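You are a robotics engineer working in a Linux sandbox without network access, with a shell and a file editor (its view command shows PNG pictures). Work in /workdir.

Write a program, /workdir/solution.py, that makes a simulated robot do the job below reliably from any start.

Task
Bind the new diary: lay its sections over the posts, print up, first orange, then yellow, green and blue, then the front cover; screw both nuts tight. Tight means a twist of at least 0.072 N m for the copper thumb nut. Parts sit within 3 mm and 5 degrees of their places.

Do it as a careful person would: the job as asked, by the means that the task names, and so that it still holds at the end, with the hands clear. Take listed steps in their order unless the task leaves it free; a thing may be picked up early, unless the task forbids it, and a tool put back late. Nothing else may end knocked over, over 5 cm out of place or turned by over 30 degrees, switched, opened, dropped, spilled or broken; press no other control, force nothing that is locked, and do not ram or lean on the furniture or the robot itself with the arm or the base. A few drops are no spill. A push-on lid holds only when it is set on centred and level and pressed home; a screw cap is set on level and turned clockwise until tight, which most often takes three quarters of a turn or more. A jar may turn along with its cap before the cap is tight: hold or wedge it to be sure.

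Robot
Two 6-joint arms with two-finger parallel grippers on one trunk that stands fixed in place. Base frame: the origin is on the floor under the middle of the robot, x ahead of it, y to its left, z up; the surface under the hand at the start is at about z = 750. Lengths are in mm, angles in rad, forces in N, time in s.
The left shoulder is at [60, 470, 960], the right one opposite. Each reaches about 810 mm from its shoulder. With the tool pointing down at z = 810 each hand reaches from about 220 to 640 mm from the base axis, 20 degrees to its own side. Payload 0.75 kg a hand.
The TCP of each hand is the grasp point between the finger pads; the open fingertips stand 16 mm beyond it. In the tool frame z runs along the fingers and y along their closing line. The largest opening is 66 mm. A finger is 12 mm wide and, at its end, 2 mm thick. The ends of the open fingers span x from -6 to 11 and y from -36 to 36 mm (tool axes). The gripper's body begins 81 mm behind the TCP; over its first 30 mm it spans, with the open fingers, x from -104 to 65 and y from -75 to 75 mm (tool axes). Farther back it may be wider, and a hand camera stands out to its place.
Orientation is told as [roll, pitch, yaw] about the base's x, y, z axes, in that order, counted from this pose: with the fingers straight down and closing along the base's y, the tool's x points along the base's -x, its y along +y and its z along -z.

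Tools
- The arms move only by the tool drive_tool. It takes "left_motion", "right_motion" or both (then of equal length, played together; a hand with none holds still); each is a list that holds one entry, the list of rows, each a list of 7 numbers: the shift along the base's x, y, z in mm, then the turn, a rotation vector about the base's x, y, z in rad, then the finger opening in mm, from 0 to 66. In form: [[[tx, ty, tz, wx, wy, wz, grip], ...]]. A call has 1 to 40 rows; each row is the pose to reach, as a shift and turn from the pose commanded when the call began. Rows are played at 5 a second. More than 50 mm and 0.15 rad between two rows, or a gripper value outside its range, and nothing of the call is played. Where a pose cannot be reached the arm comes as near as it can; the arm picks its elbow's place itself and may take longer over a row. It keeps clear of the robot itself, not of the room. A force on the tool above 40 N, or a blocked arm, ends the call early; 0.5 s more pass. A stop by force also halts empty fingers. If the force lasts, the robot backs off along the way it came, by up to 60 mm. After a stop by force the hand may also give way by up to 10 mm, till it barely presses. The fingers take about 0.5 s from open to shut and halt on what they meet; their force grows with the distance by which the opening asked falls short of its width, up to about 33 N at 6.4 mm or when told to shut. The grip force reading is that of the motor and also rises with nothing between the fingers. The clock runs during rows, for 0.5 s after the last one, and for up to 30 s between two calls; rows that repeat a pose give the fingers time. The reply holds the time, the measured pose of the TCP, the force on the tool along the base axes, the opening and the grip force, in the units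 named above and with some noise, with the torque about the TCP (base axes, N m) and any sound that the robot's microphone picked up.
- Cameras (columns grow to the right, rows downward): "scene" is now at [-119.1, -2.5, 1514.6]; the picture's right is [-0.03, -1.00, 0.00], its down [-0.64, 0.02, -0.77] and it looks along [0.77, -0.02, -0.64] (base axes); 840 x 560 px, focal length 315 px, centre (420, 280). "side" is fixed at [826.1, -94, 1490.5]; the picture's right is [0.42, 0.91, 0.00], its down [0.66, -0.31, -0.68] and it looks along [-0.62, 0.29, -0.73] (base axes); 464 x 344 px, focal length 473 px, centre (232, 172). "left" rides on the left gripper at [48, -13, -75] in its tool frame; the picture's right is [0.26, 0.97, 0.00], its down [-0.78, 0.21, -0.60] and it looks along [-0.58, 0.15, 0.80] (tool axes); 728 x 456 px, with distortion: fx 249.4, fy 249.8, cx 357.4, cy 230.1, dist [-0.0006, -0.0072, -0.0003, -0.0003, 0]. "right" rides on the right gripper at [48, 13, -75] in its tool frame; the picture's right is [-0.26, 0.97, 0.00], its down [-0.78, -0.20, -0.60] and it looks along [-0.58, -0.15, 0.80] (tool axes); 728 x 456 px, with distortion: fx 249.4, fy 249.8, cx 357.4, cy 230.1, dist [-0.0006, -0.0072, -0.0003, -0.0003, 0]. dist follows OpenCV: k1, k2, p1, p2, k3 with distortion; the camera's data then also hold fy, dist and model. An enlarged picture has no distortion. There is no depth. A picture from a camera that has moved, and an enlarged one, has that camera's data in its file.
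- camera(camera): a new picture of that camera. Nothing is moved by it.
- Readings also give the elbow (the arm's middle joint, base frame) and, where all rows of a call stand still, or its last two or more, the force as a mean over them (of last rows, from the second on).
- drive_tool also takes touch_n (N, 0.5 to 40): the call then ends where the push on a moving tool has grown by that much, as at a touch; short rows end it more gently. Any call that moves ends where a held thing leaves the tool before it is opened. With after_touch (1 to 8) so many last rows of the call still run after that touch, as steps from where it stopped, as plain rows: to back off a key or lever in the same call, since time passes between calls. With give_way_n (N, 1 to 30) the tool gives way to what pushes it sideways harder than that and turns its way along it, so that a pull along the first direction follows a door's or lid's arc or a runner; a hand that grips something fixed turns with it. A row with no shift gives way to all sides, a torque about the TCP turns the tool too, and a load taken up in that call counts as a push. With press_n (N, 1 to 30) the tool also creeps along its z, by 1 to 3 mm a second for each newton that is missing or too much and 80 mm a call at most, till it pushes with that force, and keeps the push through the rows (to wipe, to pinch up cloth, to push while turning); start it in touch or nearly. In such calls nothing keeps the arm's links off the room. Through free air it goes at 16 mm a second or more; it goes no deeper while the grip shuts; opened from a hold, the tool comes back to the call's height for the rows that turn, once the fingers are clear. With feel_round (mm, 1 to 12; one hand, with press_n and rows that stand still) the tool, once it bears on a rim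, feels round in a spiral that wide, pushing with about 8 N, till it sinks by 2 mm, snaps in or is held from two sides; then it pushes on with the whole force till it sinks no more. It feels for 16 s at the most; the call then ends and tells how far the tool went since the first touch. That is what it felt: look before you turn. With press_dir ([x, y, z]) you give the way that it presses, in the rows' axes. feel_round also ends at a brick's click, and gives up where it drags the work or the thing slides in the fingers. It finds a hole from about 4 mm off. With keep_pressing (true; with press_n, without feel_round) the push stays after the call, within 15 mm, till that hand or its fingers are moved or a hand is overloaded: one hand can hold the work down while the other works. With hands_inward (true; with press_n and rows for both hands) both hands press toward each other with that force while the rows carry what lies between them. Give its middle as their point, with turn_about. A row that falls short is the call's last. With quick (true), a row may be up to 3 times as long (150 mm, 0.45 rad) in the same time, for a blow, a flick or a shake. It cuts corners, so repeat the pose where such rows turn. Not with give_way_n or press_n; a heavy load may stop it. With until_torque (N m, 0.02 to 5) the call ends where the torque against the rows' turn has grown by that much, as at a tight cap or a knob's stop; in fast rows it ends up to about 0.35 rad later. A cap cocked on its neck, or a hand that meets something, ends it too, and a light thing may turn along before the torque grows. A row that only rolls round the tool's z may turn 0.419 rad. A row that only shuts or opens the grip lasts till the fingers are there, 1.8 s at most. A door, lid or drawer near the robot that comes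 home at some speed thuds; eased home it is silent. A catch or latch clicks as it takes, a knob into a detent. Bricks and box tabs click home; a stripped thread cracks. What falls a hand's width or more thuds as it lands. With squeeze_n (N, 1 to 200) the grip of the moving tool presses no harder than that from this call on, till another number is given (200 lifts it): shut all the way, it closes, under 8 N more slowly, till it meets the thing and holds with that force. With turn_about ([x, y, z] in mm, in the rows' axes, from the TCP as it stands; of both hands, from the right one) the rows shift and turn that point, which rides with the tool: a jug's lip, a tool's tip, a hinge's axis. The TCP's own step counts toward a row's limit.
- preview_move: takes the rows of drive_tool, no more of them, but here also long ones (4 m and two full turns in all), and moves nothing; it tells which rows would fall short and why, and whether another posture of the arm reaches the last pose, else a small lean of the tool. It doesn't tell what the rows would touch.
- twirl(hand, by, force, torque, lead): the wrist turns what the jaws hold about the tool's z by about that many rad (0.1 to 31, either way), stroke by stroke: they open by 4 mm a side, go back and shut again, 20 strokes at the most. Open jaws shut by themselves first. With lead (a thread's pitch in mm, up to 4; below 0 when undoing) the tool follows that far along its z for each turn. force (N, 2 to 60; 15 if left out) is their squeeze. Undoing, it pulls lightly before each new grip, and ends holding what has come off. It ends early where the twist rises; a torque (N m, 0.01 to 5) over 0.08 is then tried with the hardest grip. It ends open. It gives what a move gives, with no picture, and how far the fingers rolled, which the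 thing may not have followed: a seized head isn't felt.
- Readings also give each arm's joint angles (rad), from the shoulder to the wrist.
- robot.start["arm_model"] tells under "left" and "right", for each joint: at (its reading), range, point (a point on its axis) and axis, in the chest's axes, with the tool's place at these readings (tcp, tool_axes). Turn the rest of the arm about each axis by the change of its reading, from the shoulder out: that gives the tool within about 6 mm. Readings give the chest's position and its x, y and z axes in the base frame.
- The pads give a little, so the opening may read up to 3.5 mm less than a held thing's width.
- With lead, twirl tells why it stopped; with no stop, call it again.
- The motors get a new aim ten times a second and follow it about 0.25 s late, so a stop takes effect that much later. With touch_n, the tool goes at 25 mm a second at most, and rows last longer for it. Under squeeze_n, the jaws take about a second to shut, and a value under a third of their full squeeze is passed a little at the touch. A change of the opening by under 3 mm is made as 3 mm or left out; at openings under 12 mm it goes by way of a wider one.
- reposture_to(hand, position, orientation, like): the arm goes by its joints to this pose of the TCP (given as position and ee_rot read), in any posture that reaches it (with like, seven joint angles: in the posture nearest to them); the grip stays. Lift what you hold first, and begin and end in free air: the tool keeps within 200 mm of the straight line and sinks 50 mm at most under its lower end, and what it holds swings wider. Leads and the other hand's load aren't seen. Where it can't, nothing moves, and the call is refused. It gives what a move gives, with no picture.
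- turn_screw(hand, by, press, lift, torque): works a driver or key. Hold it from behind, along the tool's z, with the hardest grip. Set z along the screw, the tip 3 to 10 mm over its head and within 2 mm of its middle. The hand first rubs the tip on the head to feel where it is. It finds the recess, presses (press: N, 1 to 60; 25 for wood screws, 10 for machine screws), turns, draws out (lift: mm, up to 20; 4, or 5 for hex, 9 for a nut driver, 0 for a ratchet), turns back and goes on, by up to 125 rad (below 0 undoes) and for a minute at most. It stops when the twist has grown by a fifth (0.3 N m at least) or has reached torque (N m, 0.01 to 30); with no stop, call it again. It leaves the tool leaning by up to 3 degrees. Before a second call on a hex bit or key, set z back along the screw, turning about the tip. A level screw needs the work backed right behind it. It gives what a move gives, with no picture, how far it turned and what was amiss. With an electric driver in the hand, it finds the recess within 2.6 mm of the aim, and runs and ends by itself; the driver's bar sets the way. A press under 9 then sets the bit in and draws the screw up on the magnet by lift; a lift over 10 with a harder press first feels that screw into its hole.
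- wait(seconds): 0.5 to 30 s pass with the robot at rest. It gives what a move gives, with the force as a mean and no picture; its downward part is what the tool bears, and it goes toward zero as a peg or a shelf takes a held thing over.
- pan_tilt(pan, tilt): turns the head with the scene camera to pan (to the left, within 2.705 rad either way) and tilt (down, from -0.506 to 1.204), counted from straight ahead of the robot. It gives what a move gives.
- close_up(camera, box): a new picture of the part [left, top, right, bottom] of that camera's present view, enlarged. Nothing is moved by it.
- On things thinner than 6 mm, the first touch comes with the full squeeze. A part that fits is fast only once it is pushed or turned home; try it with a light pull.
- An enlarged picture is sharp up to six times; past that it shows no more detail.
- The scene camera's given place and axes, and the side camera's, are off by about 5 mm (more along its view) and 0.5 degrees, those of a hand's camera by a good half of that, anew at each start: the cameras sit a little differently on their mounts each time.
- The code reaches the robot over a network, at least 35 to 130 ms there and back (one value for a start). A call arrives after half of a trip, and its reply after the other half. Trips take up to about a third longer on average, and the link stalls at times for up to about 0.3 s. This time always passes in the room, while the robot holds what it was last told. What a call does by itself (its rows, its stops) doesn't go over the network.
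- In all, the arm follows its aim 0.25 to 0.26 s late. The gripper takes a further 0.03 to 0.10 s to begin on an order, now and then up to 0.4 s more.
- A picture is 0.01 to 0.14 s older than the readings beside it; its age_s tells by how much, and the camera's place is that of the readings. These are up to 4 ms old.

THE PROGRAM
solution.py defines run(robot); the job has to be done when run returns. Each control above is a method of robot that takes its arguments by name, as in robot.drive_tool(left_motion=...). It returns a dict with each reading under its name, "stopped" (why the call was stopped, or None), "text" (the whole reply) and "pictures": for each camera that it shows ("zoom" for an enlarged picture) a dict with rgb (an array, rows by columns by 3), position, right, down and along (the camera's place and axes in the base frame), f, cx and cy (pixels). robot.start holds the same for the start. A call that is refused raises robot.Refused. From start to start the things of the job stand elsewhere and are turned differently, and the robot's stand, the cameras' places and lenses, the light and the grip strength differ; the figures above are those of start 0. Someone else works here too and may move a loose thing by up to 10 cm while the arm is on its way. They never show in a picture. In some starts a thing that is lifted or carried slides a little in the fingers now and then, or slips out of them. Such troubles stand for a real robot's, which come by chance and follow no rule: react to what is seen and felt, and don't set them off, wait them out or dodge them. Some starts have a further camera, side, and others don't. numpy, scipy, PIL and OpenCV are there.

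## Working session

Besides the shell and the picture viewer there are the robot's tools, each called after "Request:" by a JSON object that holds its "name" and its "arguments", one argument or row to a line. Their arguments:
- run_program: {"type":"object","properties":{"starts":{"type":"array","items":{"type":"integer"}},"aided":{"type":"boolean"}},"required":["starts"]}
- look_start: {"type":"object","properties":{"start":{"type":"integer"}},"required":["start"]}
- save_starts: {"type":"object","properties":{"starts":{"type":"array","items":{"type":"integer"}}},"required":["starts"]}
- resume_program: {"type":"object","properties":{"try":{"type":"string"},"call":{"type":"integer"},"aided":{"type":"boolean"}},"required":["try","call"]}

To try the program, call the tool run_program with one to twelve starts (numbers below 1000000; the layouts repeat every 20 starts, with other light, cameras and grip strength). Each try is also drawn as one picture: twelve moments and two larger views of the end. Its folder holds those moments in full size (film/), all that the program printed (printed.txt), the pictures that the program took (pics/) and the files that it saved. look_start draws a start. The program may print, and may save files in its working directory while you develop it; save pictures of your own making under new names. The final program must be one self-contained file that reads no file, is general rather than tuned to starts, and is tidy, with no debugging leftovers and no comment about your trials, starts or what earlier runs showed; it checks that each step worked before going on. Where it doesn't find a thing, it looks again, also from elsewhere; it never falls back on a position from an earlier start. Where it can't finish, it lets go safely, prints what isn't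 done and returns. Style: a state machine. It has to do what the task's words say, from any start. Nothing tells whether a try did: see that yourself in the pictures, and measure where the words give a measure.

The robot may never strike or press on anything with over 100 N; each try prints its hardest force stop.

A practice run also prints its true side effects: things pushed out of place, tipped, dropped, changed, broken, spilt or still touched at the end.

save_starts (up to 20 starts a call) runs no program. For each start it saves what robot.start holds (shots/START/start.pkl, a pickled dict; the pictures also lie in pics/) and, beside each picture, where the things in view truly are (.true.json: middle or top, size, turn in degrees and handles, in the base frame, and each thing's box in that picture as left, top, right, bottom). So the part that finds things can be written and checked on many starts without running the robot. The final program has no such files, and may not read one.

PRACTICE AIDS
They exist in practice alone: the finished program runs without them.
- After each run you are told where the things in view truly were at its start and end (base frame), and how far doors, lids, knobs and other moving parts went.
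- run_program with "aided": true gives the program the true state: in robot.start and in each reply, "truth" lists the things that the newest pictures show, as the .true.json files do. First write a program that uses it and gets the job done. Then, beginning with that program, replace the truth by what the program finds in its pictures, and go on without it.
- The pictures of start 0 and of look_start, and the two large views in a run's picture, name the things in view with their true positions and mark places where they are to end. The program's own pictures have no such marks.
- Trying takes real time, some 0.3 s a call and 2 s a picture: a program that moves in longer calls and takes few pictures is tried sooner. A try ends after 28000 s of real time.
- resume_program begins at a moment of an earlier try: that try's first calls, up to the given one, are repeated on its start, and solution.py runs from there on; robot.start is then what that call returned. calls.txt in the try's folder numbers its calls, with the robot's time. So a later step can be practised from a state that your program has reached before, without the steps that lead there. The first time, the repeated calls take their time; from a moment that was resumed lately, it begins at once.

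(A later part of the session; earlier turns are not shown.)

```bash
cd /workdir && cat src/c_cam.py src/d_shapes.py
```

```text
# ---------------------------------------------------------------- pictures

GAMMA = 2.2


def ramp(values, low, high):
    return np.clip((values - low) / (high - low), 0, 1)


def sample(image, pixels):
    grid = np.asarray(pixels, np.float32)
    flat = cv2.remap(image, grid.reshape(-1, grid.shape[-2], 2), None, cv2.INTER_LINEAR,
                     borderMode=cv2.BORDER_REPLICATE)
    return flat.reshape(grid.shape[:-1] + image.shape[2:])


def colour_cast(rgb):
    """The tint of a camera, taken from the bright, nearly grey parts of a picture."""
    pixels = rgb[::3, ::3].reshape(-1, 3).astype(float)
    pixels = pixels[(pixels.max(1) < 248) & (pixels.min(1) > 0.7 * pixels.max(1))]
    if len(pixels) < 100:
        return np.ones(3)
    bright = np.median(pixels[pixels.min(1) >= 0.7 * np.percentile(pixels.min(1), 97)], axis=0)
    return bright / bright.mean()


class View:
    """A picture with its pinhole camera; `pose` has x right, y down and z along the view."""

    def __init__(self, picture, cast, scale=1.0):
        self.f, self.centre = scale * picture["f"], scale * np.array([picture["cx"], picture["cy"]]) - 0.5
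        self.pose = frame(picture["down"], picture["along"], picture["position"])
        self.rgb = cv2.resize(np.ascontiguousarray(picture["rgb"], np.uint8), None, fx=scale, fy=scale,
                              interpolation=cv2.INTER_AREA)
        self.size = np.array(self.rgb.shape[1::-1])
        self.light = cv2.GaussianBlur((self.rgb / np.float32(255)) ** GAMMA, (0, 0), 0.7)
        smooth = cv2.GaussianBlur(self.rgb / cast.astype(np.float32), (0, 0), 0.8)
        self.hue, self.chroma, value = cv2.split(cv2.cvtColor(smooth, cv2.COLOR_RGB2HSV))
        self.value = value / max(np.percentile(value[::4, ::4], 95), 120)
        self.masks = {}

    def project(self, points):
        local = self.pose.inv()(points)
        return self.centre + self.f * local[..., :2] / np.maximum(local[..., 2:], 1e-3)

    def shows(self, pixels, border=4):
        return np.all((pixels > border) & (pixels < self.size - 1 - border), axis=-1)

    def rays(self, pixels):
        flat = (np.asarray(pixels, float) - self.centre) / self.f
        return unit(np.concatenate([flat, np.ones_like(flat[..., :1])], -1) @ self.pose.R.T)

    def on_level(self, pixels, height):
        rays = self.rays(pixels)
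        return self.pose.p + rays * (height - self.pose.p[2]) / rays[..., 2:]

    def mask(self, colour, blur=0.0):
        """How much each pixel looks like the named colour, from 0 to 1."""
        if (colour, blur) not in self.masks:
            if blur:
                mask = cv2.GaussianBlur(self.mask(colour), (0, 0), blur)
            else:
                (hue, sure, out), chroma, value = PALETTE[colour.split()[0]]
                mask = ramp(np.abs((self.hue - hue + 180) % 360 - 180), out, sure)
                for channel, (a, b, c, d) in ((self.chroma, chroma), (self.value, value)):
                    mask = mask * ramp(channel, a, b) * ramp(channel, d, c)
            self.masks[colour, blur] = mask.astype(np.float32)
        return self.masks[colour, blur]


# Hue (middle, sure within, out beyond), then saturation and brightness (from, full, full, to).
PALETTE = {
    "white": ((0, 181, 182), (-1, 0, 0.2, 0.33), (0.35, 0.55, 8, 9)),
    "orange": ((24, 9, 15), (0.5, 0.66, 1, 2), (0.12, 0.22, 8, 9)),
    "yellow": ((53, 10, 17), (0.35, 0.55, 1, 2), (0.12, 0.22, 8, 9)),
    "green": ((115, 32, 45), (0.18, 0.3, 1, 2), (0.12, 0.22, 8, 9)),
    "blue": ((211, 10, 18), (0.3, 0.45, 1, 2), (0.2, 0.32, 8, 9)),
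    "navy": ((235, 25, 70), (0.03, 0.16, 1, 2), (-1, 0, 0.38, 0.55)),
    "brown": ((20, 16, 30), (0.14, 0.26, 0.6, 0.75), (-1, 0, 0.6, 0.85)),
    "wood": ((30, 10, 18), (0.3, 0.45, 0.75, 0.9), (-1, 0, 0.8, 1.0)),
    "copper": ((20, 12, 20), (0.25, 0.42, 1, 2), (0.1, 0.2, 8, 9)),
    "black": ((0, 181, 182), (-1, 0, 0.45, 0.7), (-1, 0, 0.28, 0.42)),
}
# Reflections and shadows turn these grey, so any edge counts for them.
GLOSSY = ("brown", "brown top", "navy", "navy top")


# ---------------------------------------------------------------- fitting shapes to pictures

class Solid:
    """A convex piece of one colour; only traced pieces give edges to fit, all of them hide others."""

    def __init__(self, corners, colour, traced=True):
        self.corners, self.colour, self.traced = np.array(corners, float), colour, traced
        hull = ConvexHull(self.corners)
        self.faces = hull.equations
        self.planes = np.unique(self.faces.round(6), axis=0)
        self.edges = np.array([(a, b, *np.delete(hull.simplices[a], k))
                               for a in range(len(self.faces)) for k, b in enumerate(hull.neighbors[a]) if a < b])

    def distance(self, eye, rays):
        """How far each ray travels before it meets the piece."""
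        slope = rays @ self.planes[:, :3].T
        slope[np.abs(slope) < 1e-9] = 1e-9
        reach = -(self.planes[:, :3] @ eye + self.planes[:, 3]) / slope
        enter, leave = np.where(slope < 0, reach, 0).max(1), np.where(slope > 0, reach, np.inf).min(1)
        return np.where((enter < leave) & (enter > 0), enter, np.inf)

    def silhouette(self, eye):
        """Close points along the outline seen from the eye, with their tangents and inward normals."""
        facing = self.faces[:, :3] @ eye + self.faces[:, 3] > 0
        rows = [np.zeros((0, 9))]
        for _, _, i, j in self.edges[facing[self.edges[:, 0]] != facing[self.edges[:, 1]]]:
            a, b = self.corners[i], self.corners[j]
            length = np.linalg.norm(b - a)
            inward = unit(np.cross(a - eye, b - a))
            inward *= np.sign(inward @ (self.corners.mean(0) - a))
            trim = min(3.0, 0.15 * length)
            along = np.arange(trim, length - trim, 0.25)[:, None] / length
            rows.append(np.c_[a + along * (b - a), np.tile(np.r_[(b - a) / length, inward], (len(along), 1))])
        return np.split(np.vstack(rows), 3, axis=1)


def first_hit(view, pixels, bodies):
    """Distance and colour of the nearest modelled piece behind each pixel."""
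    rays = view.rays(pixels)
    nearest, colours = np.full(len(rays), np.inf), np.full(len(rays), "", "U12")
    for solids, pose in bodies:
        eye, local = pose.inv()(view.pose.p), rays @ pose.R
        for solid in solids:
            distance = solid.distance(eye, local)
            colours[distance < nearest] = solid.colour
            nearest = np.minimum(nearest, distance)
    return nearest, colours


class Outline:
    """The colour borders that a body at a given pose shows in one view."""

    def __init__(self, view, solids, pose, others, spacing):
        self.view = view
        rows, colours = [np.zeros((0, 7))], []
        for solid in (s for s in solids if s.traced):
            points, tangents, inward = solid.silhouette(pose.inv()(view.pose.p))
            pixels = view.project(pose(points))
            run = view.project(pose(points + 0.25 * tangents)) - pixels
            length = np.linalg.norm(run, axis=1) * view.shows(pixels)
            keep = np.diff(np.cumsum(length) // spacing, prepend=0) > 0
            normals = unit(run[keep] @ [[0, 1], [-1, 0]])
            side = view.project(pose(points[keep] + 0.25 * inward[keep])) - pixels[keep]
            normals *= np.sign(np.sum(normals * side, axis=1, keepdims=True))
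            rows.append(np.c_[points[keep], pixels[keep], normals])
            colours += [solid.colour] * keep.sum()
        points, pixels, normals = np.split(np.vstack(rows), [3, 5], axis=1)
        colours, bodies = np.array(colours, "U12"), [(solids, pose), *others]
        reach = np.linalg.norm(pose(points) - view.pose.p, axis=1)
        (_, inner), (depth, edge), (_, near), (_, far) = (
            first_hit(view, pixels + step * normals, bodies) for step in (2.5, 0.2, -0.2, -2.5))
        keep = (inner == colours) & (edge == colours) & (depth > reach - 4) & (near != colours) & (far != colours)
        self.points, self.normals, self.colours = points[keep], normals[keep], colours[keep]
        self.plain = (near == far)[keep]

    def slopes(self, pose):
        """Pixels of inward movement of each point for a small step of the body."""
        world = pose(self.points)
        here = self.view.project(world)
        shift = np.stack([np.sum((self.view.project(world + 0.01 * axis) - here) * self.normals, axis=1) / 0.01
                          for axis in (X, Y, Z)], axis=1)
        return np.c_[shift, np.cross(world - pose.p, shift)]

    def lookup(self, pixels, blur=0.0):
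        """Each point's own colour mask at pixels[..., point, :]."""
        values = np.zeros(pixels.shape[:-1], np.float32)
        for colour in set(self.colours):
            own = self.colours == colour
            values[..., own] = sample(self.view.mask(colour, blur), pixels[..., own, :])
        return values

    def contrast(self, turns, shifts, scale):
        """Summed colour step across the outline, for each of many poses."""
        pixels = self.view.project(self.points @ turns.transpose(0, 2, 1) + shifts[:, None])
        step = scale * self.normals
        return (self.lookup(pixels + step, 0.6 * scale) - self.lookup(pixels - step, 0.6 * scale)).sum(1)

    def measure(self, pose, width):
        """Inward offset of the picture's edge from each point, and how clear that edge is."""
        if not len(self.points):
            return np.zeros(0), np.zeros(0)
        offsets = np.arange(-width - 2, width + 2.1, 0.5)
        pixels = self.view.project(pose(self.points)) + offsets[:, None, None] * self.normals
        light, mask = sample(self.view.light, pixels), self.lookup(pixels)
        light *= 255 / GAMMA * (light.mean(0) + 0.004) ** (1 / GAMMA - 1)
        slope = np.linalg.norm(light[6:-2] - light[2:-6], axis=-1)
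        step, offsets = np.maximum(mask[8:] - mask[:-8], 0.35 * np.isin(self.colours, GLOSSY)), offsets[4:-4]
        peaks = (slope[1:-1] >= slope[:-2]) & (slope[1:-1] > slope[2:])
        merit = peaks * np.sqrt(slope[1:-1]) * step[1:-1] / (1 + (offsets[1:-1, None] / width) ** 2)
        best, each = merit.argmax(0) + 1, np.arange(len(self.points))
        a, b, c = slope[best - 1, each], slope[best, each], slope[best + 1, each]
        fine = np.clip(0.25 * (c - a) / np.maximum(2 * b - a - c, 1e-3), -0.5, 0.5)
        return offsets[best] + fine, (merit.max(0) > 0) * ramp(step[best, each], 0.08, 0.4) * ramp(b, 3, 12)


def spread(shift, turn, lever=(0, 0, 0), axes=np.eye(3)):
    """Covariance of a pose: shifts in mm, and turns in degrees about a point `lever` short of the origin."""
    modes = np.zeros((6, 6))
    modes[:3, :3] = (axes * shift).T
    modes[3:, 3:] = (axes * np.radians(turn)).T
    modes[3:, :3] = np.cross(modes[3:, 3:], lever)
    return modes.T @ modes + np.diag([1e-4] * 3 + [1e-8] * 3)


class Fit:
    """The pose of a body that best explains its edges in the views, near a guess with a known spread."""

    def __init__(self, views, solids, guess, prior, others=(), spacing=5.0):
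        self.views, self.solids, self.others, self.spacing = views, solids, others, spacing
        self.guess, self.stiffness = guess, np.linalg.inv(prior)
        self.pose, self.quality, self.support, self.covariance = guess, 0.0, 0.0, prior
        results = [self.refine(pose, (5.0, 3.0, 2.5)) for pose in self.search(prior)]
        if results:
            results.append(self.refine(guess, (2.5, 2.5, 2.5)))
            _, self.pose, self.quality, self.support, self.covariance = max(results, key=lambda r: r[0])

    def outlines(self, pose, thinning=1.0):
        return [Outline(view, self.solids, pose, self.others, self.spacing * thinning) for view in self.views]

    def search(self, prior):
        """Coarse to fine random search on blurred colour masks; returns the best few distinct poses."""
        random = np.random.default_rng(0)
        outlines = self.outlines(self.guess)
        thinning = max(1.0, sum(len(o.points) for o in outlines) / 160)
        slopes = np.vstack([o.slopes(self.guess) for o in outlines])
        if len(slopes) < 6:
            return []
        metric = slopes.T @ slopes / len(slopes)
        roam = np.sqrt(np.trace(metric @ prior))
        kept, scatter = np.zeros((1, 6)), 1.5 * prior
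        for scale in [s for s in (12.0, 8.0, 5.0, 5.0, 3.0, 3.0, 2.0) if s < max(0.6 * roam, 2.5)]:
            steps = np.vstack([kept, kept[random.integers(len(kept), size=1800)]
                               + random.standard_normal((1800, 6)) @ np.linalg.cholesky(scatter).T])
            turns = Rotation.from_rotvec(steps[:, 3:]).as_matrix() @ self.guess.R
            outlines = self.outlines(self.guess.stepped(kept[0]), thinning)
            score = sum(o.contrast(turns, self.guess.p + steps[:, :3], scale) for o in outlines)
            score = score / max(sum(len(o.points) for o in outlines), 1)
            steps = steps[np.argsort(0.002 * np.sum(steps @ self.stiffness * steps, axis=1) - score)]
            kept = []
            while len(steps) and len(kept) < 16:
                kept.append(steps[0])
                apart = steps - steps[0]
                steps = steps[np.sum(apart @ metric * apart, axis=1) > (0.8 * scale) ** 2]
            kept, scatter = np.array(kept), np.linalg.inv(4 * self.stiffness + 8 * metric / scale ** 2)
        return [self.guess.stepped(step) for step in kept[:2]]

    def refine(self, pose, widths):
        """Robust least squares on the edges, to a fraction of a pixel."""
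        for width in widths:
            outlines = self.outlines(pose)
            slopes = np.vstack([o.slopes(pose) for o in outlines])
            offsets, clear = np.hstack([o.measure(pose, width) for o in outlines])
            trust = clear * np.where(np.hstack([o.plain for o in outlines]), 1.0, 0.3)
            away, step = self.guess.step_to(pose), np.zeros(6)
            for tolerance in (width, 1.5, 1.0, 0.7, 0.7):
                weight = 0.5 * trust / (1 + ((offsets - slopes @ step) / tolerance) ** 2) ** 2
                normal = slopes.T @ (weight[:, None] * slopes) + self.stiffness
                step = np.linalg.solve(normal, slopes.T @ (weight * offsets) - self.stiffness @ away)
            pose = pose.stepped(step)
        support = np.sum(clear * ramp(np.abs(offsets - slopes @ step), 1.6, 0.8))
        away = self.guess.step_to(pose)
        quality = support / max(len(offsets), 6)
        return quality - 0.002 * away @ self.stiffness @ away, pose, quality, support, np.linalg.inv(normal)


# ---------------------------------------------------------------- shapes
# Parts and cradle have x towards the head of the page, y towards the spine and z out of the print.

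def box(xs, ys, zs, colour, traced=True):
    return Solid([(x, y, z) for x in xs for y in ys for z in zs], colour, traced)


def round_solid(rings, colour, centre=(0, 0), traced=True):
    angles = np.arange(24) * np.pi / 12
    return Solid([(centre[0] + r * np.cos(a), centre[1] + r * np.sin(a), z) for r, z in rings for a in angles],
                 colour, traced)


def finger_solids(gap):
    """The fingers with a small margin."""
    levels = [(17, (-2.5, 11), (0, 3)), (-45, (-24, 28), (0, 17)), (-60, (-27, 30), (-0.5, 30)),
              (-81, (-27, 30), (-0.5, 32))]
    return [Solid([(x, side * (gap / 2 + y), z) for z, xs, ys in piece for x in xs for y in ys], "black", False)
            for side in (-1, 1) for piece in (levels[:2], levels[1:])]


def corners_of(solids):
    return np.vstack([solid.corners for solid in solids])


HAND_BODY = [box(*span, "black", False) for span in (
    ((-25, 35), (-75, 75), (-115, -81)), ((-104, -25), (-24, 24), (-135, -81)),
    ((30, 66), (-30, 30), (-100, -65)), ((-35, 35), (-45, 45), (-230, -115)))]
HAND_HULL = corners_of(HAND_BODY + finger_solids(66))


def hand_solids(gap):
    return finger_solids(gap) + HAND_BODY


# The cradle's origin is the middle of the back cover's upper face.
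CRADLE_HEIGHT = 53.0
POSTS = np.array([[-40.0, 42.5, 29.0], [40.0, 42.5, 29.0]])
CRADLE_RIM = [((-88.4, 88.4), (55.1, 67)), *(((76.6 * s, 88.4 * s), (-64.9, 55.1)) for s in (-1, 1)),
              *(((60.5 * s, 76.6 * s), (-64.9, -55.1)) for s in (-1, 1))]
CRADLE = [
    box((-70, 70), (-51, 33), (0, 0.2), "white"),
    box((-76, 76), (-54.5, 54.5), (-3, 0), "navy", False),
    *(box(xs, ys, (-53, -0.1), "brown") for xs, ys in CRADLE_RIM),
    *(box(xs, ys, (-0.1, 0), "brown top") for xs, ys in CRADLE_RIM),
    box((-76.6, 76.6), (-25, 55.1), (-53, -3), "brown", False),
    *(box((60.5 * s, 76.6 * s), (-55.1, -25), (-53, -3), "brown", False) for s in (-1, 1)),
    *(round_solid([(2.5, 0), (2.5, 28), (1.5, 29)], "copper", post[:2], False) for post in POSTS),
]

POST_TIP = [round_solid([(2.5, -6), (2.5, -1), (1.5, 0)], "copper")]

# The sorter's origin is the middle of its foot, with x along the slots and z up.
SLOTS = 38.0 * np.arange(-2, 3)
SORTER = [box((-60, 60), (-90, 90), (0, 8), "wood"),
          *(box((-60, 60), (y + 3.5 * s, y + 8.5 * s), (8, 40), "wood", False) for y in SLOTS for s in (-1, 1))]

# A nut's origin is the middle of its underside.
NUT_WIDTH, PITCH = 20.0, 0.8
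NUT = [round_solid([(9.9, 0), (9.9, 8.8), (8.2, 10.3), (2, 11)], "copper")]


class Part:
    """A section or the front cover; its origin is its middle."""

    def __init__(self, name, colour, length, width, thickness):
        self.name, self.colour, self.thickness = name, colour, thickness
        self.half = x, y, z = np.array([length, width, thickness]) / 2
        self.holes = np.array([[post[0], y - 12, -z] for post in POSTS])
        self.corners = box((-x, x), (-y, y), (-z, z), colour).corners
        if colour == "navy":
            self.solids = [box((-x, x), (-y, y), (-z, z - 0.1), "navy"), box((-x, x), (-y, y), (z - 0.1, z), "navy top")]
        else:
            self.solids = [*(box((-x, x), (-y, y), (s * z, s * (z - 0.7)), colour) for s in (-1, 1)),
                           box((-x, x), (-y, y), (0.7 - z, z - 0.7), "white")]

    def in_slot(self, y):
        return Pose(np.c_[-X, -Z, -Y], [0, y, 8 + self.half[1]])


PARTS = [*(Part(f"the {colour} section", colour, 148, 105, 5) for colour in ("orange", "yellow", "green", "blue")),
         Part("the front cover", "navy", 152, 109, 3)]
STACK_HEIGHT = sum(part.thickness for part in PARTS)
```

```bash
cd /workdir && cat src/e_rig.py src/x_debug.py; cat tools/mv.py tools/snap.py tools/s.sh tools/p.sh; ls
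```

```text
# ---------------------------------------------------------------- the robot

FINEST_DETAIL = 2.8    # pixels to a mm; the shapes are not known more finely


class Rig:
    """Both arms and the cameras, with the latest readings."""

    def __init__(self, robot):
        self.robot, self.reading = robot, robot.start
        self.left, self.right = self.arms = Arm(self, "left"), Arm(self, "right")
        self.wide, self.casts, self.scene_error = {}, {}, Pose()

    def call(self, name, **arguments):
        try:
            reply = getattr(self.robot, name)(**arguments)
        except self.robot.Refused as refusal:
            raise Trouble(f"{name} was refused: {refusal}") from None
        if "left_position" in reply:
            self.reading = reply
        return reply

    def prepare_cameras(self):
        """Aim the head at the desk, and note each camera's lens, tint and mount."""
        self.call("pan_tilt", pan=0.0, tilt=0.92)
        for name in ("scene", "left", "right"):
            picture = self.call("camera", camera=name)["pictures"][name]
            self.casts[name] = colour_cast(picture["rgb"])
            self.wide[name] = View(picture, self.casts[name])
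        for arm in self.arms:
            arm.given_mount = arm.mount = arm.read_pose.inv() @ self.wide[arm.side].pose

    def look(self, points, arm=None, margin=20.0):
        """An enlarged view of the points, from the scene camera or from an arm's camera."""
        name = arm.side if arm else "scene"
        wide = self.wide[name]
        if arm:
            wide.pose = arm.pose @ arm.mount
        pixels = wide.project(np.reshape(points, (-1, 1, 3)) + margin * OCTAHEDRON).reshape(-1, 2)
        low, high = np.clip([pixels.min(0), pixels.max(0)], 0, wide.size)
        half = wide.size / 2 * np.clip(np.max((high - low) / wide.size), 1 / 6, 0.98)
        middle = np.clip((low + high) / 2, half, wide.size - half)
        frame_box = [int(round(v)) for v in (*(middle - half), *(middle + half))]
        picture = self.call("close_up", camera=name, box=frame_box)["pictures"]["zoom"]
        depth = max(wide.pose.inv()(np.reshape(points, (-1, 3)).mean(0))[2], 70)
        view = View(picture, self.casts[name], min(1.0, FINEST_DETAIL * depth / picture["f"]))
        if arm:
            view.joints = arm.joints_at(view.pose @ arm.given_mount.inv())
            view.pose = arm.true_pose(view.joints) @ arm.mount
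        else:
            view.given_pose, view.pose = view.pose, view.pose @ self.scene_error
        return view


def camera_posture(arm, target, azimuth, elevation, distance, roll=0.0):
    """Joints that show the target between the open fingers, seen along the azimuth; angles in degrees."""
    azimuth, elevation, roll = np.radians([azimuth, elevation, roll])
    ahead = np.array([np.cos(azimuth), np.sin(azimuth), 0])
    along = ahead * np.cos(elevation) - Z * np.sin(elevation)
    camera = frame(ahead + Z, along, target - distance * along) @ Pose(rot(Z * roll) @ rot(-0.35 * X))
    q = arm.upright(camera @ arm.mount.inv())
    return q if q is not None and arm.lowest(q) > FREE_AIR else None


def first(candidates):
    return next((candidate for candidate in candidates if candidate is not None), None)


class Sighting:
    """The cradle's pose in the frame of an arm's camera or, with no arm, of the scene camera."""

    def __init__(self, rig, arm, cradle):
        view = rig.look(cradle(corners_of(CRADLE)), arm, 35 if arm else 20)
        prior = spread(5, 3 if arm else 0.6, cradle.p - view.pose.p)
        fit = Fit([view], CRADLE, cradle, prior, arm.bodies() if arm else ())
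        self.rig, self.arm, self.quality, self.seen = rig, arm, fit.quality, view.pose.inv() @ fit.pose
        self.stand = (view.joints, arm.kin.load(view.joints)) if arm else view.given_pose
        self.whiten = np.linalg.inv(np.linalg.cholesky(4 * fit.covariance + spread(0.2, 0.12)))

    def misfit(self, cradle):
        if self.arm:
            camera = self.arm.true_pose(*self.stand) @ self.arm.mount
        else:
            camera = self.stand @ self.rig.scene_error
        return self.whiten @ cradle.step_to(camera @ self.seen)


def adjust(rig, cradle, sightings):
    """Adjust the arms' errors, the camera mounts and the cradle's pose so that all sightings of the cradle agree.

    Returns the cradle's pose and each sighting's misfit.
    """
    degree = np.radians(1)
    arm_scale = np.r_[degree * np.array([1, 1, 0, 1, 2.5, 2, 2]), degree * np.array([0, .04, 0, .04, .15, .15, 0]),
                      2, 2, 3, [0.3 * degree] * 3, 3, 3, 3, 0.4 * degree, 0.4 * degree, 0]
    scale = np.r_[30, 30, 2, 0, 0, 3 * degree, 5, 5, 8, [0.5 * degree] * 3, arm_scale, arm_scale]
    free = scale > 0
    # The readings are nearly right where the hands usually work.
    usual = [arm.kin.inverse(Pose(TOOL_DOWN, [400, 0.4 * arm.kin.shoulder[1], 810]), arm.kin.at) for arm in rig.arms]

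    def errors(numbers):
        values = np.zeros(len(scale))
        values[free] = numbers * scale[free]
        placed, rig.scene_error = cradle.stepped(values[:6]), Pose().stepped(values[6:12])
        for arm, q, own in zip(rig.arms, usual, np.split(values[12:], 2)):
            arm.base, arm.offsets, arm.flex, arm.mount = Pose(), own[:7], own[7:14], arm.given_mount.stepped(own[14:20])
            arm.base = Pose(None, arm.kin.forward(q).p).stepped(own[20:]) @ Pose(None, -arm.true_pose(q).p)
        return placed, np.array([sighting.misfit(placed) for sighting in sightings])

    def residuals(numbers):
        rows = errors(numbers)[1]
        return np.r_[(rows / (1 + np.sum(rows ** 2, axis=1, keepdims=True) / 16) ** 0.3).ravel(), numbers]

    placed, rows = errors(least_squares(residuals, np.zeros(free.sum()), max_nfev=30, ftol=1e-4).x)
    return placed, np.linalg.norm(rows, axis=1)


# ---------------------------------------------------------------- finding things on the desk

TABLE = 750.0
DESK = np.stack(np.meshgrid(np.arange(200.0, 660, 5), np.arange(-420.0, 440, 5), [0.0]), -1).reshape(-1, 3)


def locate(name, views, solids, guess, prior, others, least=0.4, spacing=5.0):
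    """The pose of a thing near the guess; the search is widened once before the thing counts as missing."""
    fit = Fit(views, solids, guess, prior, others, spacing)
    if fit.quality < least + 0.25:
        wider = Fit(views, solids, guess, 12 * prior, others, spacing)
        fit = wider if wider.quality > fit.quality + 0.12 else fit
    if fit.quality < least:
        raise Trouble(f"{name} is not where it was expected")
    return fit.pose


def on_desk(shift, turn):
    """The spread of a thing that stands on the desk."""
    return spread([shift, shift, 0.7], [0.2, 0.2, turn])


def sideways(pose):
    """The spread of a part whose place is known well but for the way that it faces."""
    return spread([0.3, 0.3, 1.5], [0.4, 0.4, 0.1], axes=pose.R)


def in_fingers(pose):
    return spread([3, 3, 0.6], [0.7, 0.7, 3], axes=pose.R)


def sweep(view, points, colours, yaw):
    """For each place on the desk and each colour, how well that colour fits at each of the points."""
    pixels = view.project(DESK[:, None] + flat_pose(None, yaw)(points))
    return np.stack([sample(view.mask(colour, 1.5), pixels) * view.shows(pixels) for colour in colours], axis=1)


def cradle_guesses(view, table):
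    """Likely cradle poses: a brown rim on three sides, with something else inside and the desk beyond."""
    rim = [(x, y, 0) for x in (-82, 82) for y in range(-55, 61, 23)] + [(x, 61, 0) for x in range(-60, 61, 24)]
    rest = [(x, y, 0) for x in (-40, 0, 40) for y in (-35, 0, 22)] + [(-20, -75, 0), (0, -75, 0)]
    rest += [(104, y, 0) for y in (-40, 0, 40)] + [(x, 96, 0) for x in (-40, 0, 40)]
    found = []
    for yaw in range(-40, 41, 5):
        brown = sweep(view, np.array(rim + rest) + Z * (table + CRADLE_HEIGHT), ["brown"], yaw)[:, 0]
        score = brown[:, :len(rim)].mean(1) - brown[:, len(rim):].mean(1)
        found.append((score.max(), flat_pose(DESK[score.argmax()] + Z * (table + CRADLE_HEIGHT), yaw)))
    return [pose for _, pose in sorted(found, key=lambda entry: -entry[0])[:2]]


def sorter_guesses(view, table, parts):
    """Likely sorter poses, each with the slot of every part that should still stand in it."""
    points = [(x, y + side, table + z) for y in SLOTS for x in (-66, -5, 30, 66) for z, side in ((80, 0), (100, 0))]
    found = []
    for yaw in range(-40, 41, 4):
        fits = sweep(view, points, [part.colour for part in parts], yaw)
        fits = fits.reshape(len(DESK), len(parts), len(SLOTS), -1).mean(-1)
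        score = np.minimum(fits.max(2).sum(1), np.sort(fits.max(1))[:, -len(parts):].sum(1))
        for _ in range(2):
            best = score.argmax()
            rows, slots = linear_sum_assignment(-fits[best])
            found.append((fits[best][rows, slots].sum(), flat_pose(DESK[best] + Z * table, yaw), tuple(slots)))
            score[np.linalg.norm(DESK - DESK[best], axis=1) < 30] = 0
    guesses = []
    for _, pose, slots in sorted(found, key=lambda entry: -entry[0]):
        if all(slots != other or np.linalg.norm(pose.p - place.p) > 25 for place, other in guesses):
            guesses.append((pose, slots))
    return [(pose, dict(zip(parts, SLOTS[list(slots)]))) for pose, slots in guesses[:3]]


def nuts_in(view, level, others):
    """Fits of all nuts that lie at this height."""
    blobs = cv2.morphologyEx(np.uint8(view.mask("copper") > 0.5), cv2.MORPH_CLOSE, np.ones((5, 5), np.uint8))
    _, _, stats, _ = cv2.connectedComponentsWithStats(blobs)
    fits = []
    for left, top, width, height, area in stats[1:]:
        place = view.on_level([left + width / 2, top + height / 2], level + 6) - 6 * Z
        scale = view.f / view.pose.inv()(place)[2]
        within = np.all((place > DESK.min(0) - 20)[:2] & (place < DESK.max(0) + 20)[:2])
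        if within and scale > 0 and 130 < area / scale ** 2 < 750 and max(width, height) / scale < 42:
            fits.append(Fit([view], NUT, Pose(None, place), spread([2, 2, 0.2], 0), others, spacing=2.5))
    return [fit for fit in fits if fit.quality > 0.45]


def moved_solids(solids, pose):
    return [Solid(pose(solid.corners), solid.colour, solid.traced) for solid in solids]


def filled_sorter(slots):
    return SORTER + [solid for part, y in slots.items() for solid in moved_solids(part.solids, part.in_slot(y))]


# ---- development layer
import pickle, time, traceback
np.set_printoptions(precision=2,suppress=True,linewidth=170)
T0=time.time()
LOG=dict(fits=[],moves=[],notes=[]); CALLS=[0]; TRUTH={}; RIG=[None]
KNOWN=('time_s','left_','right_','chest','head pan','left joints allow','right joints allow')
def extra(r): return [l for l in r['text'].split('\n') if not l.startswith(KNOWN)]
def _truth(r):
    if r.get('truth'):
        TRUTH['nuts']=[]
        for t in r['truth']:
            if 'nut' in t['name']: TRUTH['nuts'].append(t)
            else: TRUTH[t['name'].split()[0] if 'travel' not in t['name'] else 'x']=t
def tr(n):
    t=TRUTH.get(n)
    return t and ([(x['centre'],x['yaw'],x['tilt']) for x in t] if n=='nuts' else (t['centre'],t['yaw'],t['tilt'],t['foot_top_z']))
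_call=Rig.call
def call(self,name,**a):
    if RIG[0] is None: RIG[0]=self; _truth(self.robot.start)
    CALLS[0]+=1
    if CALLS[0]>1600 or time.time()-T0>4000: raise KeyboardInterrupt('cap')
    r=_call(self,name,**a); _truth(r)
    if name not in('close_up','camera','preview_move') and (extra(r) or r['stopped']): print('   [%d] %s:'%(CALLS[0],name),extra(r),r['stopped'])
    return r
Rig.call=call
_look=Rig.look
def look(self,points,arm=None,*a,**k):
    v=_look(self,points,arm,*a,**k); v.number=CALLS[0]; v.cast=self.casts[arm.side if arm else 'scene']
    LOG.setdefault('views',[]).append((v.number,arm and arm.side,(v.pose.R,v.pose.p),v.cast,dict(TRUTH),v.f)); return v
Rig.look=look
_fit=Fit.__init__
def _S(ss): return [(s.corners.astype('f4'),s.colour,s.traced) for s in ss]
def fit(self,views,solids,guess,prior,others=(),*a,**k):
    _fit(self,views,solids,guess,prior,others,*a,**k)
    st=traceback.extract_stack(); who=[f.name for f in st if not f.name.startswith('<') and f.name!='locate'][-2]
    LOG['fits'].append(dict(who=who,views=[(v.number,(v.pose.R,v.pose.p),v.cast) for v in views],solids=_S(solids),guess=(guess.R,guess.p),prior=prior,others=[(_S(s),(p.R,p.p)) for s,p in others],pose=(self.pose.R,self.pose.p),q=self.quality,n=self.support,a=a,k=k))
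    d=guess.step_to(self.pose)
    if who!='nuts_in' or self.quality>0.4: print('   fit%d %s %s q%.2f n%d d'%(len(LOG['fits'])-1,who,[v.number for v in views],self.quality,self.support),d[:3].round(1),np.degrees(d[3:]).round(1))
Fit.__init__=fit
_follow=Arm.follow
def follow(self,path,*a,**k):
    r=_follow(self,path,*a,**k)
    if self.in_step: LOG['moves'].append((CALLS[0],self.side,len(path),self.joints_at(self.aim),self.joints,self.wish.copy(),self.push.copy(),self.kin.load(self.wish),len(self.cargo)))
    return r
Arm.follow=follow
def _count(name):
    f=getattr(Arm,name)
    def g(self,target,point=(0,0,0),*a,**k):
        n=CALLS[0]
        try: return f(self,target,point,*a,**k)
        finally: print('   [%d] %s %s'%(CALLS[0],name,self.side),(self.pose(point)-target).round(2),'calls',CALLS[0]-n,'Fz',self.read('wrist_force')[2])
    setattr(Arm,name,g)
_count('settle'); _count('sink')
def say(a,tag=''):
    e=a.goal.step_to(a.pose)
    print('   [%d]'%CALLS[0],tag,a.side,'p',a.pose.p.round(1),'err',e[:3].round(1),np.degrees(e[3:]).round(1),'F',a.read('wrist_force'),'T',a.read('torque'),'gap',a.gap,a.read('gripper_force'))
def NOTE(*a): print('   [%d]'%CALLS[0],*a)
def _after(cls,name,fn):
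    f=getattr(cls,name)
    def g(self,*a,**k):
        r=f(self,*a,**k); fn(self,r,*a); return r
    setattr(cls,name,g)
_after(Binder,'sight_part',lambda j,r,*a:NOTE('holes',((j.cradle.inv()@r)(j.part.holes)-POSTS).ravel().round(1),np.degrees(rotvec((j.cradle.inv()@r).R)).round(1),'gap',j.right.gap,'cradle',j.cradle.p.round(1),tr(j.part.name.split()[1]) or ''))
_after(Binder,'sight_nut',lambda j,r,*a:NOTE('nut at',r.round(1),tr('nuts') or ''))
_after(Binder,'find_cradle',lambda j,r,*a:NOTE('cradle',j.cradle.p.round(1),np.degrees(rotvec(j.cradle.R))[2].round(1),tr('back') or ''))
_after(Binder,'plan_pick',lambda j,r,*a:NOTE('plan',r[0].side,r[1].p.round(1),r[1].R[:,2],r[2] and r[2].p.round(1),'nuts',np.array(j.loose_nuts).round(0).tolist()))
_after(Arm,'grasp',lambda a,r,*x:NOTE('grasp',a.side,a.gap,a.read('gripper_force')))
_after(Arm,'twist_after',lambda a,r,*x:NOTE('twist_after',x[0],round(r,3),'q6 %.2f'%a.joints[6],'gap',a.gap))
_after(Arm,'roll',lambda a,r,*x:x[1]==0.14 and NOTE('stroke',r,'q6 %.2f'%a.joints[6],a.read('torque')[2],'gap',a.gap,a.pose.p.round(1)))
_adjust=adjust
def adjust(rig,*a):
    r=_adjust(rig,*a); NOTE('adjust',r[0].p,r[1].round(1),[np.degrees(x.offsets).round(1).tolist() for x in rig.arms]); return r
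import copy, base64, zlib
def _plain(v):
    if isinstance(v,Pose): return ('Pose',v.R,v.p)
    if isinstance(v,Arm): return ('Arm',v.side)
    if isinstance(v,Part): return ('Part',PARTS.index(v))
    if isinstance(v,State): return ('State',v.name)
    if isinstance(v,View): return ('View',v.f,v.centre,v.size,_plain(v.pose))
    if isinstance(v,list): return [_plain(x) for x in v]
    if isinstance(v,dict): return {_plain(k):_plain(x) for k,x in v.items()}
    return v
def _live(v,job):
    if isinstance(v,tuple) and v and isinstance(v[0],str):
        if v[0]=='Pose': return Pose(*v[1:])
        if v[0]=='Arm': return getattr(job.rig,v[1])
        if v[0]=='Part': return PARTS[v[1]]
        if v[0]=='State': return State[v[1]]
        if v[0]=='View':
            w=View.__new__(View); w.f,w.centre,w.size=v[1:4]; w.pose=_live(v[4],job); return w
    if isinstance(v,list): return [_live(x,job) for x in v]
    if isinstance(v,dict): return {_live(k,job):_live(x,job) for k,x in v.items()}
    return v
def _objs(job): return [job,job.rig,job.left,job.right]
def _wrap(name):
    f=getattr(Binder,name)
    def g(self):
        print('== [%d] %s t=%.0f'%(CALLS[0],name,self.rig.reading['time_s']))
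        LOG.setdefault('snaps',{})[CALLS[0]]=(name,[{k:copy.deepcopy(_plain(v)) for k,v in o.__dict__.items() if k not in('rig','robot','reading','kin','arms','left','right')} for o in _objs(self)],self.rig.robot.start['arm_model'])
        return f(self)
    setattr(Binder,name,g)
for _s in State:
    if hasattr(Binder,_s.name.lower()): _wrap(_s.name.lower())
def _run(robot):
    if 'SNAP' not in globals(): return Binder(robot).run()
    n,(name,states,model)=pickle.loads(zlib.decompress(base64.b64decode(SNAP)))
    robot.start['arm_model']=model; job=Binder(robot); CALLS[0]=n
    for o,d in zip(_objs(job),states): o.__dict__.update(_live(d,job))
    if 'experiment' in globals(): return experiment(job)
    job.run(State[globals().get('FROM',name).upper()])
def run(robot):
    try: _run(robot)
    except BaseException: print('CRASH',traceback.format_exc()[-700:])
    finally:
        pickle.dump(LOG,open('log.pkl','wb'))
        import resource; print('   memory',resource.getrusage(resource.RUSAGE_SELF).ru_maxrss//1024,'cpu %.0f real %.0f'%(time.process_time(),time.time()-T0)); print(' '*2600)
"""mv.py RUN first last : commanded and reached joints"""
import sys; sys.path.insert(0,'/workdir/tools')
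from show import *
run=rundir(sys.argv[1]); log=getlog(run); st=start(0)
K={s:Kinematics(st['arm_model'][s],Pose(np.array(st["chest axes"]).T, st["chest position"])) for s in('left','right')}
prev={}; J=[0,1,3,4,5,6]
f=lambda v,n=6:' '.join('%*.1f'%(n,x) for x in v)
for n,side,rows,aim,q,wish,push,load,c in log['moves']:
    if int(sys.argv[2])<=n<=int(sys.argv[3]) and side in prev:
        k=K[side]; a0,q0=prev[side]
        print(n,side[0],'%2d'%rows,'dcmd',f(1e3*(aim-a0)[J[:5]]),'| dq',f(1e3*(q-q0)[J[:5]]),'| lead',f(1e3*(aim-q)[J],5),'| dP cmd',f(k.forward(aim).p-k.forward(a0).p,4),'got',f(k.forward(q).p-k.forward(q0).p,4),'q3 %.2f'%q[3])
    prev[side]=aim,q
"""snap.py RUN CALL : write tmp/snap.py holding the job state at that call"""
import sys,glob,pickle,zlib,base64
run=sorted(glob.glob(f'/workdir/runs/*{sys.argv[1]}'))[-1]; S=pickle.load(open(run+'/log.pkl','rb'))['snaps']
if len(sys.argv)<3: print({k:v[0] for k,v in S.items()})
else:
    n=int(sys.argv[2]); open('/workdir/tmp/snap.py','w').write('\nSNAP=%r\n'%base64.b64encode(zlib.compress(pickle.dumps((n,S[n]))))); print(run,n,S[n][0])
#!/bin/sh
# s.sh RUNPREFIX : troubles and outcome of each try
for r in /workdir/runs/$1_*; do echo "## $(basename $r)"; grep -v '^ *$' $r/printed.txt | awk '/^== /{s=$2" "$3} /^[A-Z]/{print s": "$0} /drive_tool:|reposture_to:|wait:/{ if ($0 !~ /torque grew/) print s": "$0}' | cut -c1-${W:-170}; done
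#!/bin/sh
# p.sh RUN : printed text without padding
cut -c1-${W:-200} $(ls -d /workdir/runs/*$1 | tail -1)/printed.txt | grep -v '^ *$'
__pycache__
pics
runs
shots
solution.py
src
start0
tmp
tools
```

```bash
cd /workdir && tools/p.sh 039_start56 | awk '/== \[[0-9]+\] set_nut/{f=1} f' | grep -v 'fit[0-9]' | head -70; python3 tools/snap.py 039_start56
```

```text
== [424] set_nut t=884
   [432] settle right [ 0.12 -0.53  0.64] calls 4 Fz 0.8
   [440] sink right [-0.3   0.11  5.81] calls 8 Fz 7.2
   [445] settle right [0.17 0.65 0.55] calls 2 Fz -2.6
   [452] sink right [0.49 0.49 3.54] calls 7 Fz 6.5
== [452] run_down t=928
   [453] stroke True q6 2.35 0.12 gap 19.0 [ 496.6 -100.5  845.5]
   [456] settle right [1.03 0.38 0.39] calls 1 Fz -2.7
   [458] nut at [495.3 -99.6 829.8] [([364.0, 131.0, 755.0], -9.0, 0), ([496.0, -103.0, 835.0], -124.0, 0)]
   [460] settle right [-0.18 -0.41 -0.78] calls 2 Fz -3.9
   [461] grasp right 19.0 32.6
   [462] stroke True q6 2.35 0.1 gap 19.0 [495.4 -98.9 848.6]
   [465] settle right [0.2  0.85 0.49] calls 1 Fz 2.1
RUN_DOWN: the nut is not where it was expected
== [467] recover t=968
   [474] cradle [ 457.  -143.3  803.1] 0.6 ([436.0, -155.0, 818.0], -121.0, 1, [800.0, 836.0])
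== [474] choose t=984
== [474] return_to_nut t=984
== [477] tighten t=998
   [481] twist_after 0.25 0.078 q6 -2.11 gap 33.8
TIGHTEN: the nut is not where it was expected
== [482] recover t=1002
   [487] cradle [ 457.  -143.4  803.1] 0.5 ([436.0, -155.0, 818.0], -121.0, 1, [800.0, 836.0])
== [487] choose t=1016
== [487] return_to_nut t=1016
== [490] tighten t=1029
   [494] twist_after 0.25 0.033 q6 -2.10 gap 33.8
TIGHTEN: the nut is not where it was expected
== [495] recover t=1034
   [500] cradle [ 457.  -143.4  803.1] 0.5 ([436.0, -155.0, 818.0], -121.0, 1, [800.0, 836.0])
== [500] choose t=1048
== [500] return_to_nut t=1048
== [503] tighten t=1061
   [507] twist_after 0.25 0.092 q6 -2.10 gap 33.8
TIGHTEN: the nut is not where it was expected
== [508] recover t=1066
   [513] cradle [ 457.  -143.4  803.1] 0.5 ([436.0, -155.0, 818.0], -121.0, 1, [800.0, 836.0])
== [513] choose t=1080
== [513] return_to_nut t=1080
== [516] tighten t=1093
   [520] twist_after 0.25 0.098 q6 -2.11 gap 33.8
TIGHTEN: the nut is not where it was expected
== [521] recover t=1098
   [526] cradle [ 457.  -143.4  803.1] 0.5 ([436.0, -155.0, 818.0], -121.0, 1, [800.0, 836.0])
== [526] choose t=1111
== [526] return_to_nut t=1111
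== [529] tighten t=1125
   [533] twist_after 0.25 0.068 q6 -2.11 gap 33.8
TIGHTEN: the nut is not where it was expected
== [534] recover t=1130
   [539] cradle [ 457.  -143.4  803.1] 0.5 ([436.0, -155.0, 818.0], -121.0, 1, [800.0, 836.0])
== [539] choose t=1143
== [539] return_to_nut t=1143
== [542] tighten t=1156
   [546] twist_after 0.25 0.1 q6 -2.11 gap 33.8
TIGHTEN: the nut is not where it was expected
== [547] recover t=1161
   [552] cradle [ 457.  -143.5  803.1] 0.5 ([436.0, -155.0, 818.0], -121.0, 1, [800.0, 836.0])
== [552] choose t=1175
== [552] return_to_nut t=1175
== [555] tighten t=1188
   [559] twist_after 0.25 0.085 q6 -2.11 gap 33.8
TIGHTEN: the nut is not where it was expected
== [560] recover t=1193
   [565] cradle [ 457.  -143.5  803.1] 0.5 ([436.0, -155.0, 818.0], -121.0, 1, [800.0, 836.0])
== [565] choose t=1206
== [565] return_to_nut t=1206
== [568] tighten t=1220
   [572] twist_after 0.25 0.107 q6 -2.11 gap 33.8
TIGHTEN: the nut is not where it was expected
{0: 'survey', 9: 'calibrate', 44: 'fetch', 54: 'hand_over', 71: 'thread', 99: 'lower', 105: 'check_part', 107: 'fetch', 123: 'hand_over', 133: 'thread', 153: 'lower', 159: 'check_part', 161: 'fetch', 173: 'hand_over', 191: 'thread', 214: 'lower', 220: 'check_part', 222: 'fetch', 236: 'hand_over', 254: 'thread', 276: 'lower', 282: 'check_part', 284: 'fetch', 299: 'hand_over', 309: 'thread', 338: 'lower', 355: 'check_part', 357: 'find_nut', 360: 'pick_nut', 363: 'recover', 370: 'find_nut', 371: 'pick_nut', 385: 'pass_nut', 401: 'pick_nut', 424: 'set_nut', 452: 'run_down', 467: 'recover', 474: 'return_to_nut', 477: 'tighten', 482: 'recover', 487: 'return_to_nut', 490: 'tighten', 495: 'recover', 500: 'return_to_nut', 503: 'tighten', 508: 'recover', 513: 'return_to_nut', 516: 'tighten', 521: 'recover',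 526: 'return_to_nut', 529: 'tighten', 534: 'recover', 539: 'return_to_nut', 542: 'tighten', 547: 'recover', 552: 'return_to_nut', 555: 'tighten', 560: 'recover', 565: 'return_to_nut', 568: 'tighten', 573: 'recover', 578: 'return_to_nut', 581: 'tighten', 586: 'recover', 591: 'return_to_nut', 594: 'tighten', 599: 'recover', 604: 'return_to_nut', 607: 'tighten', 612: 'finish'}
```

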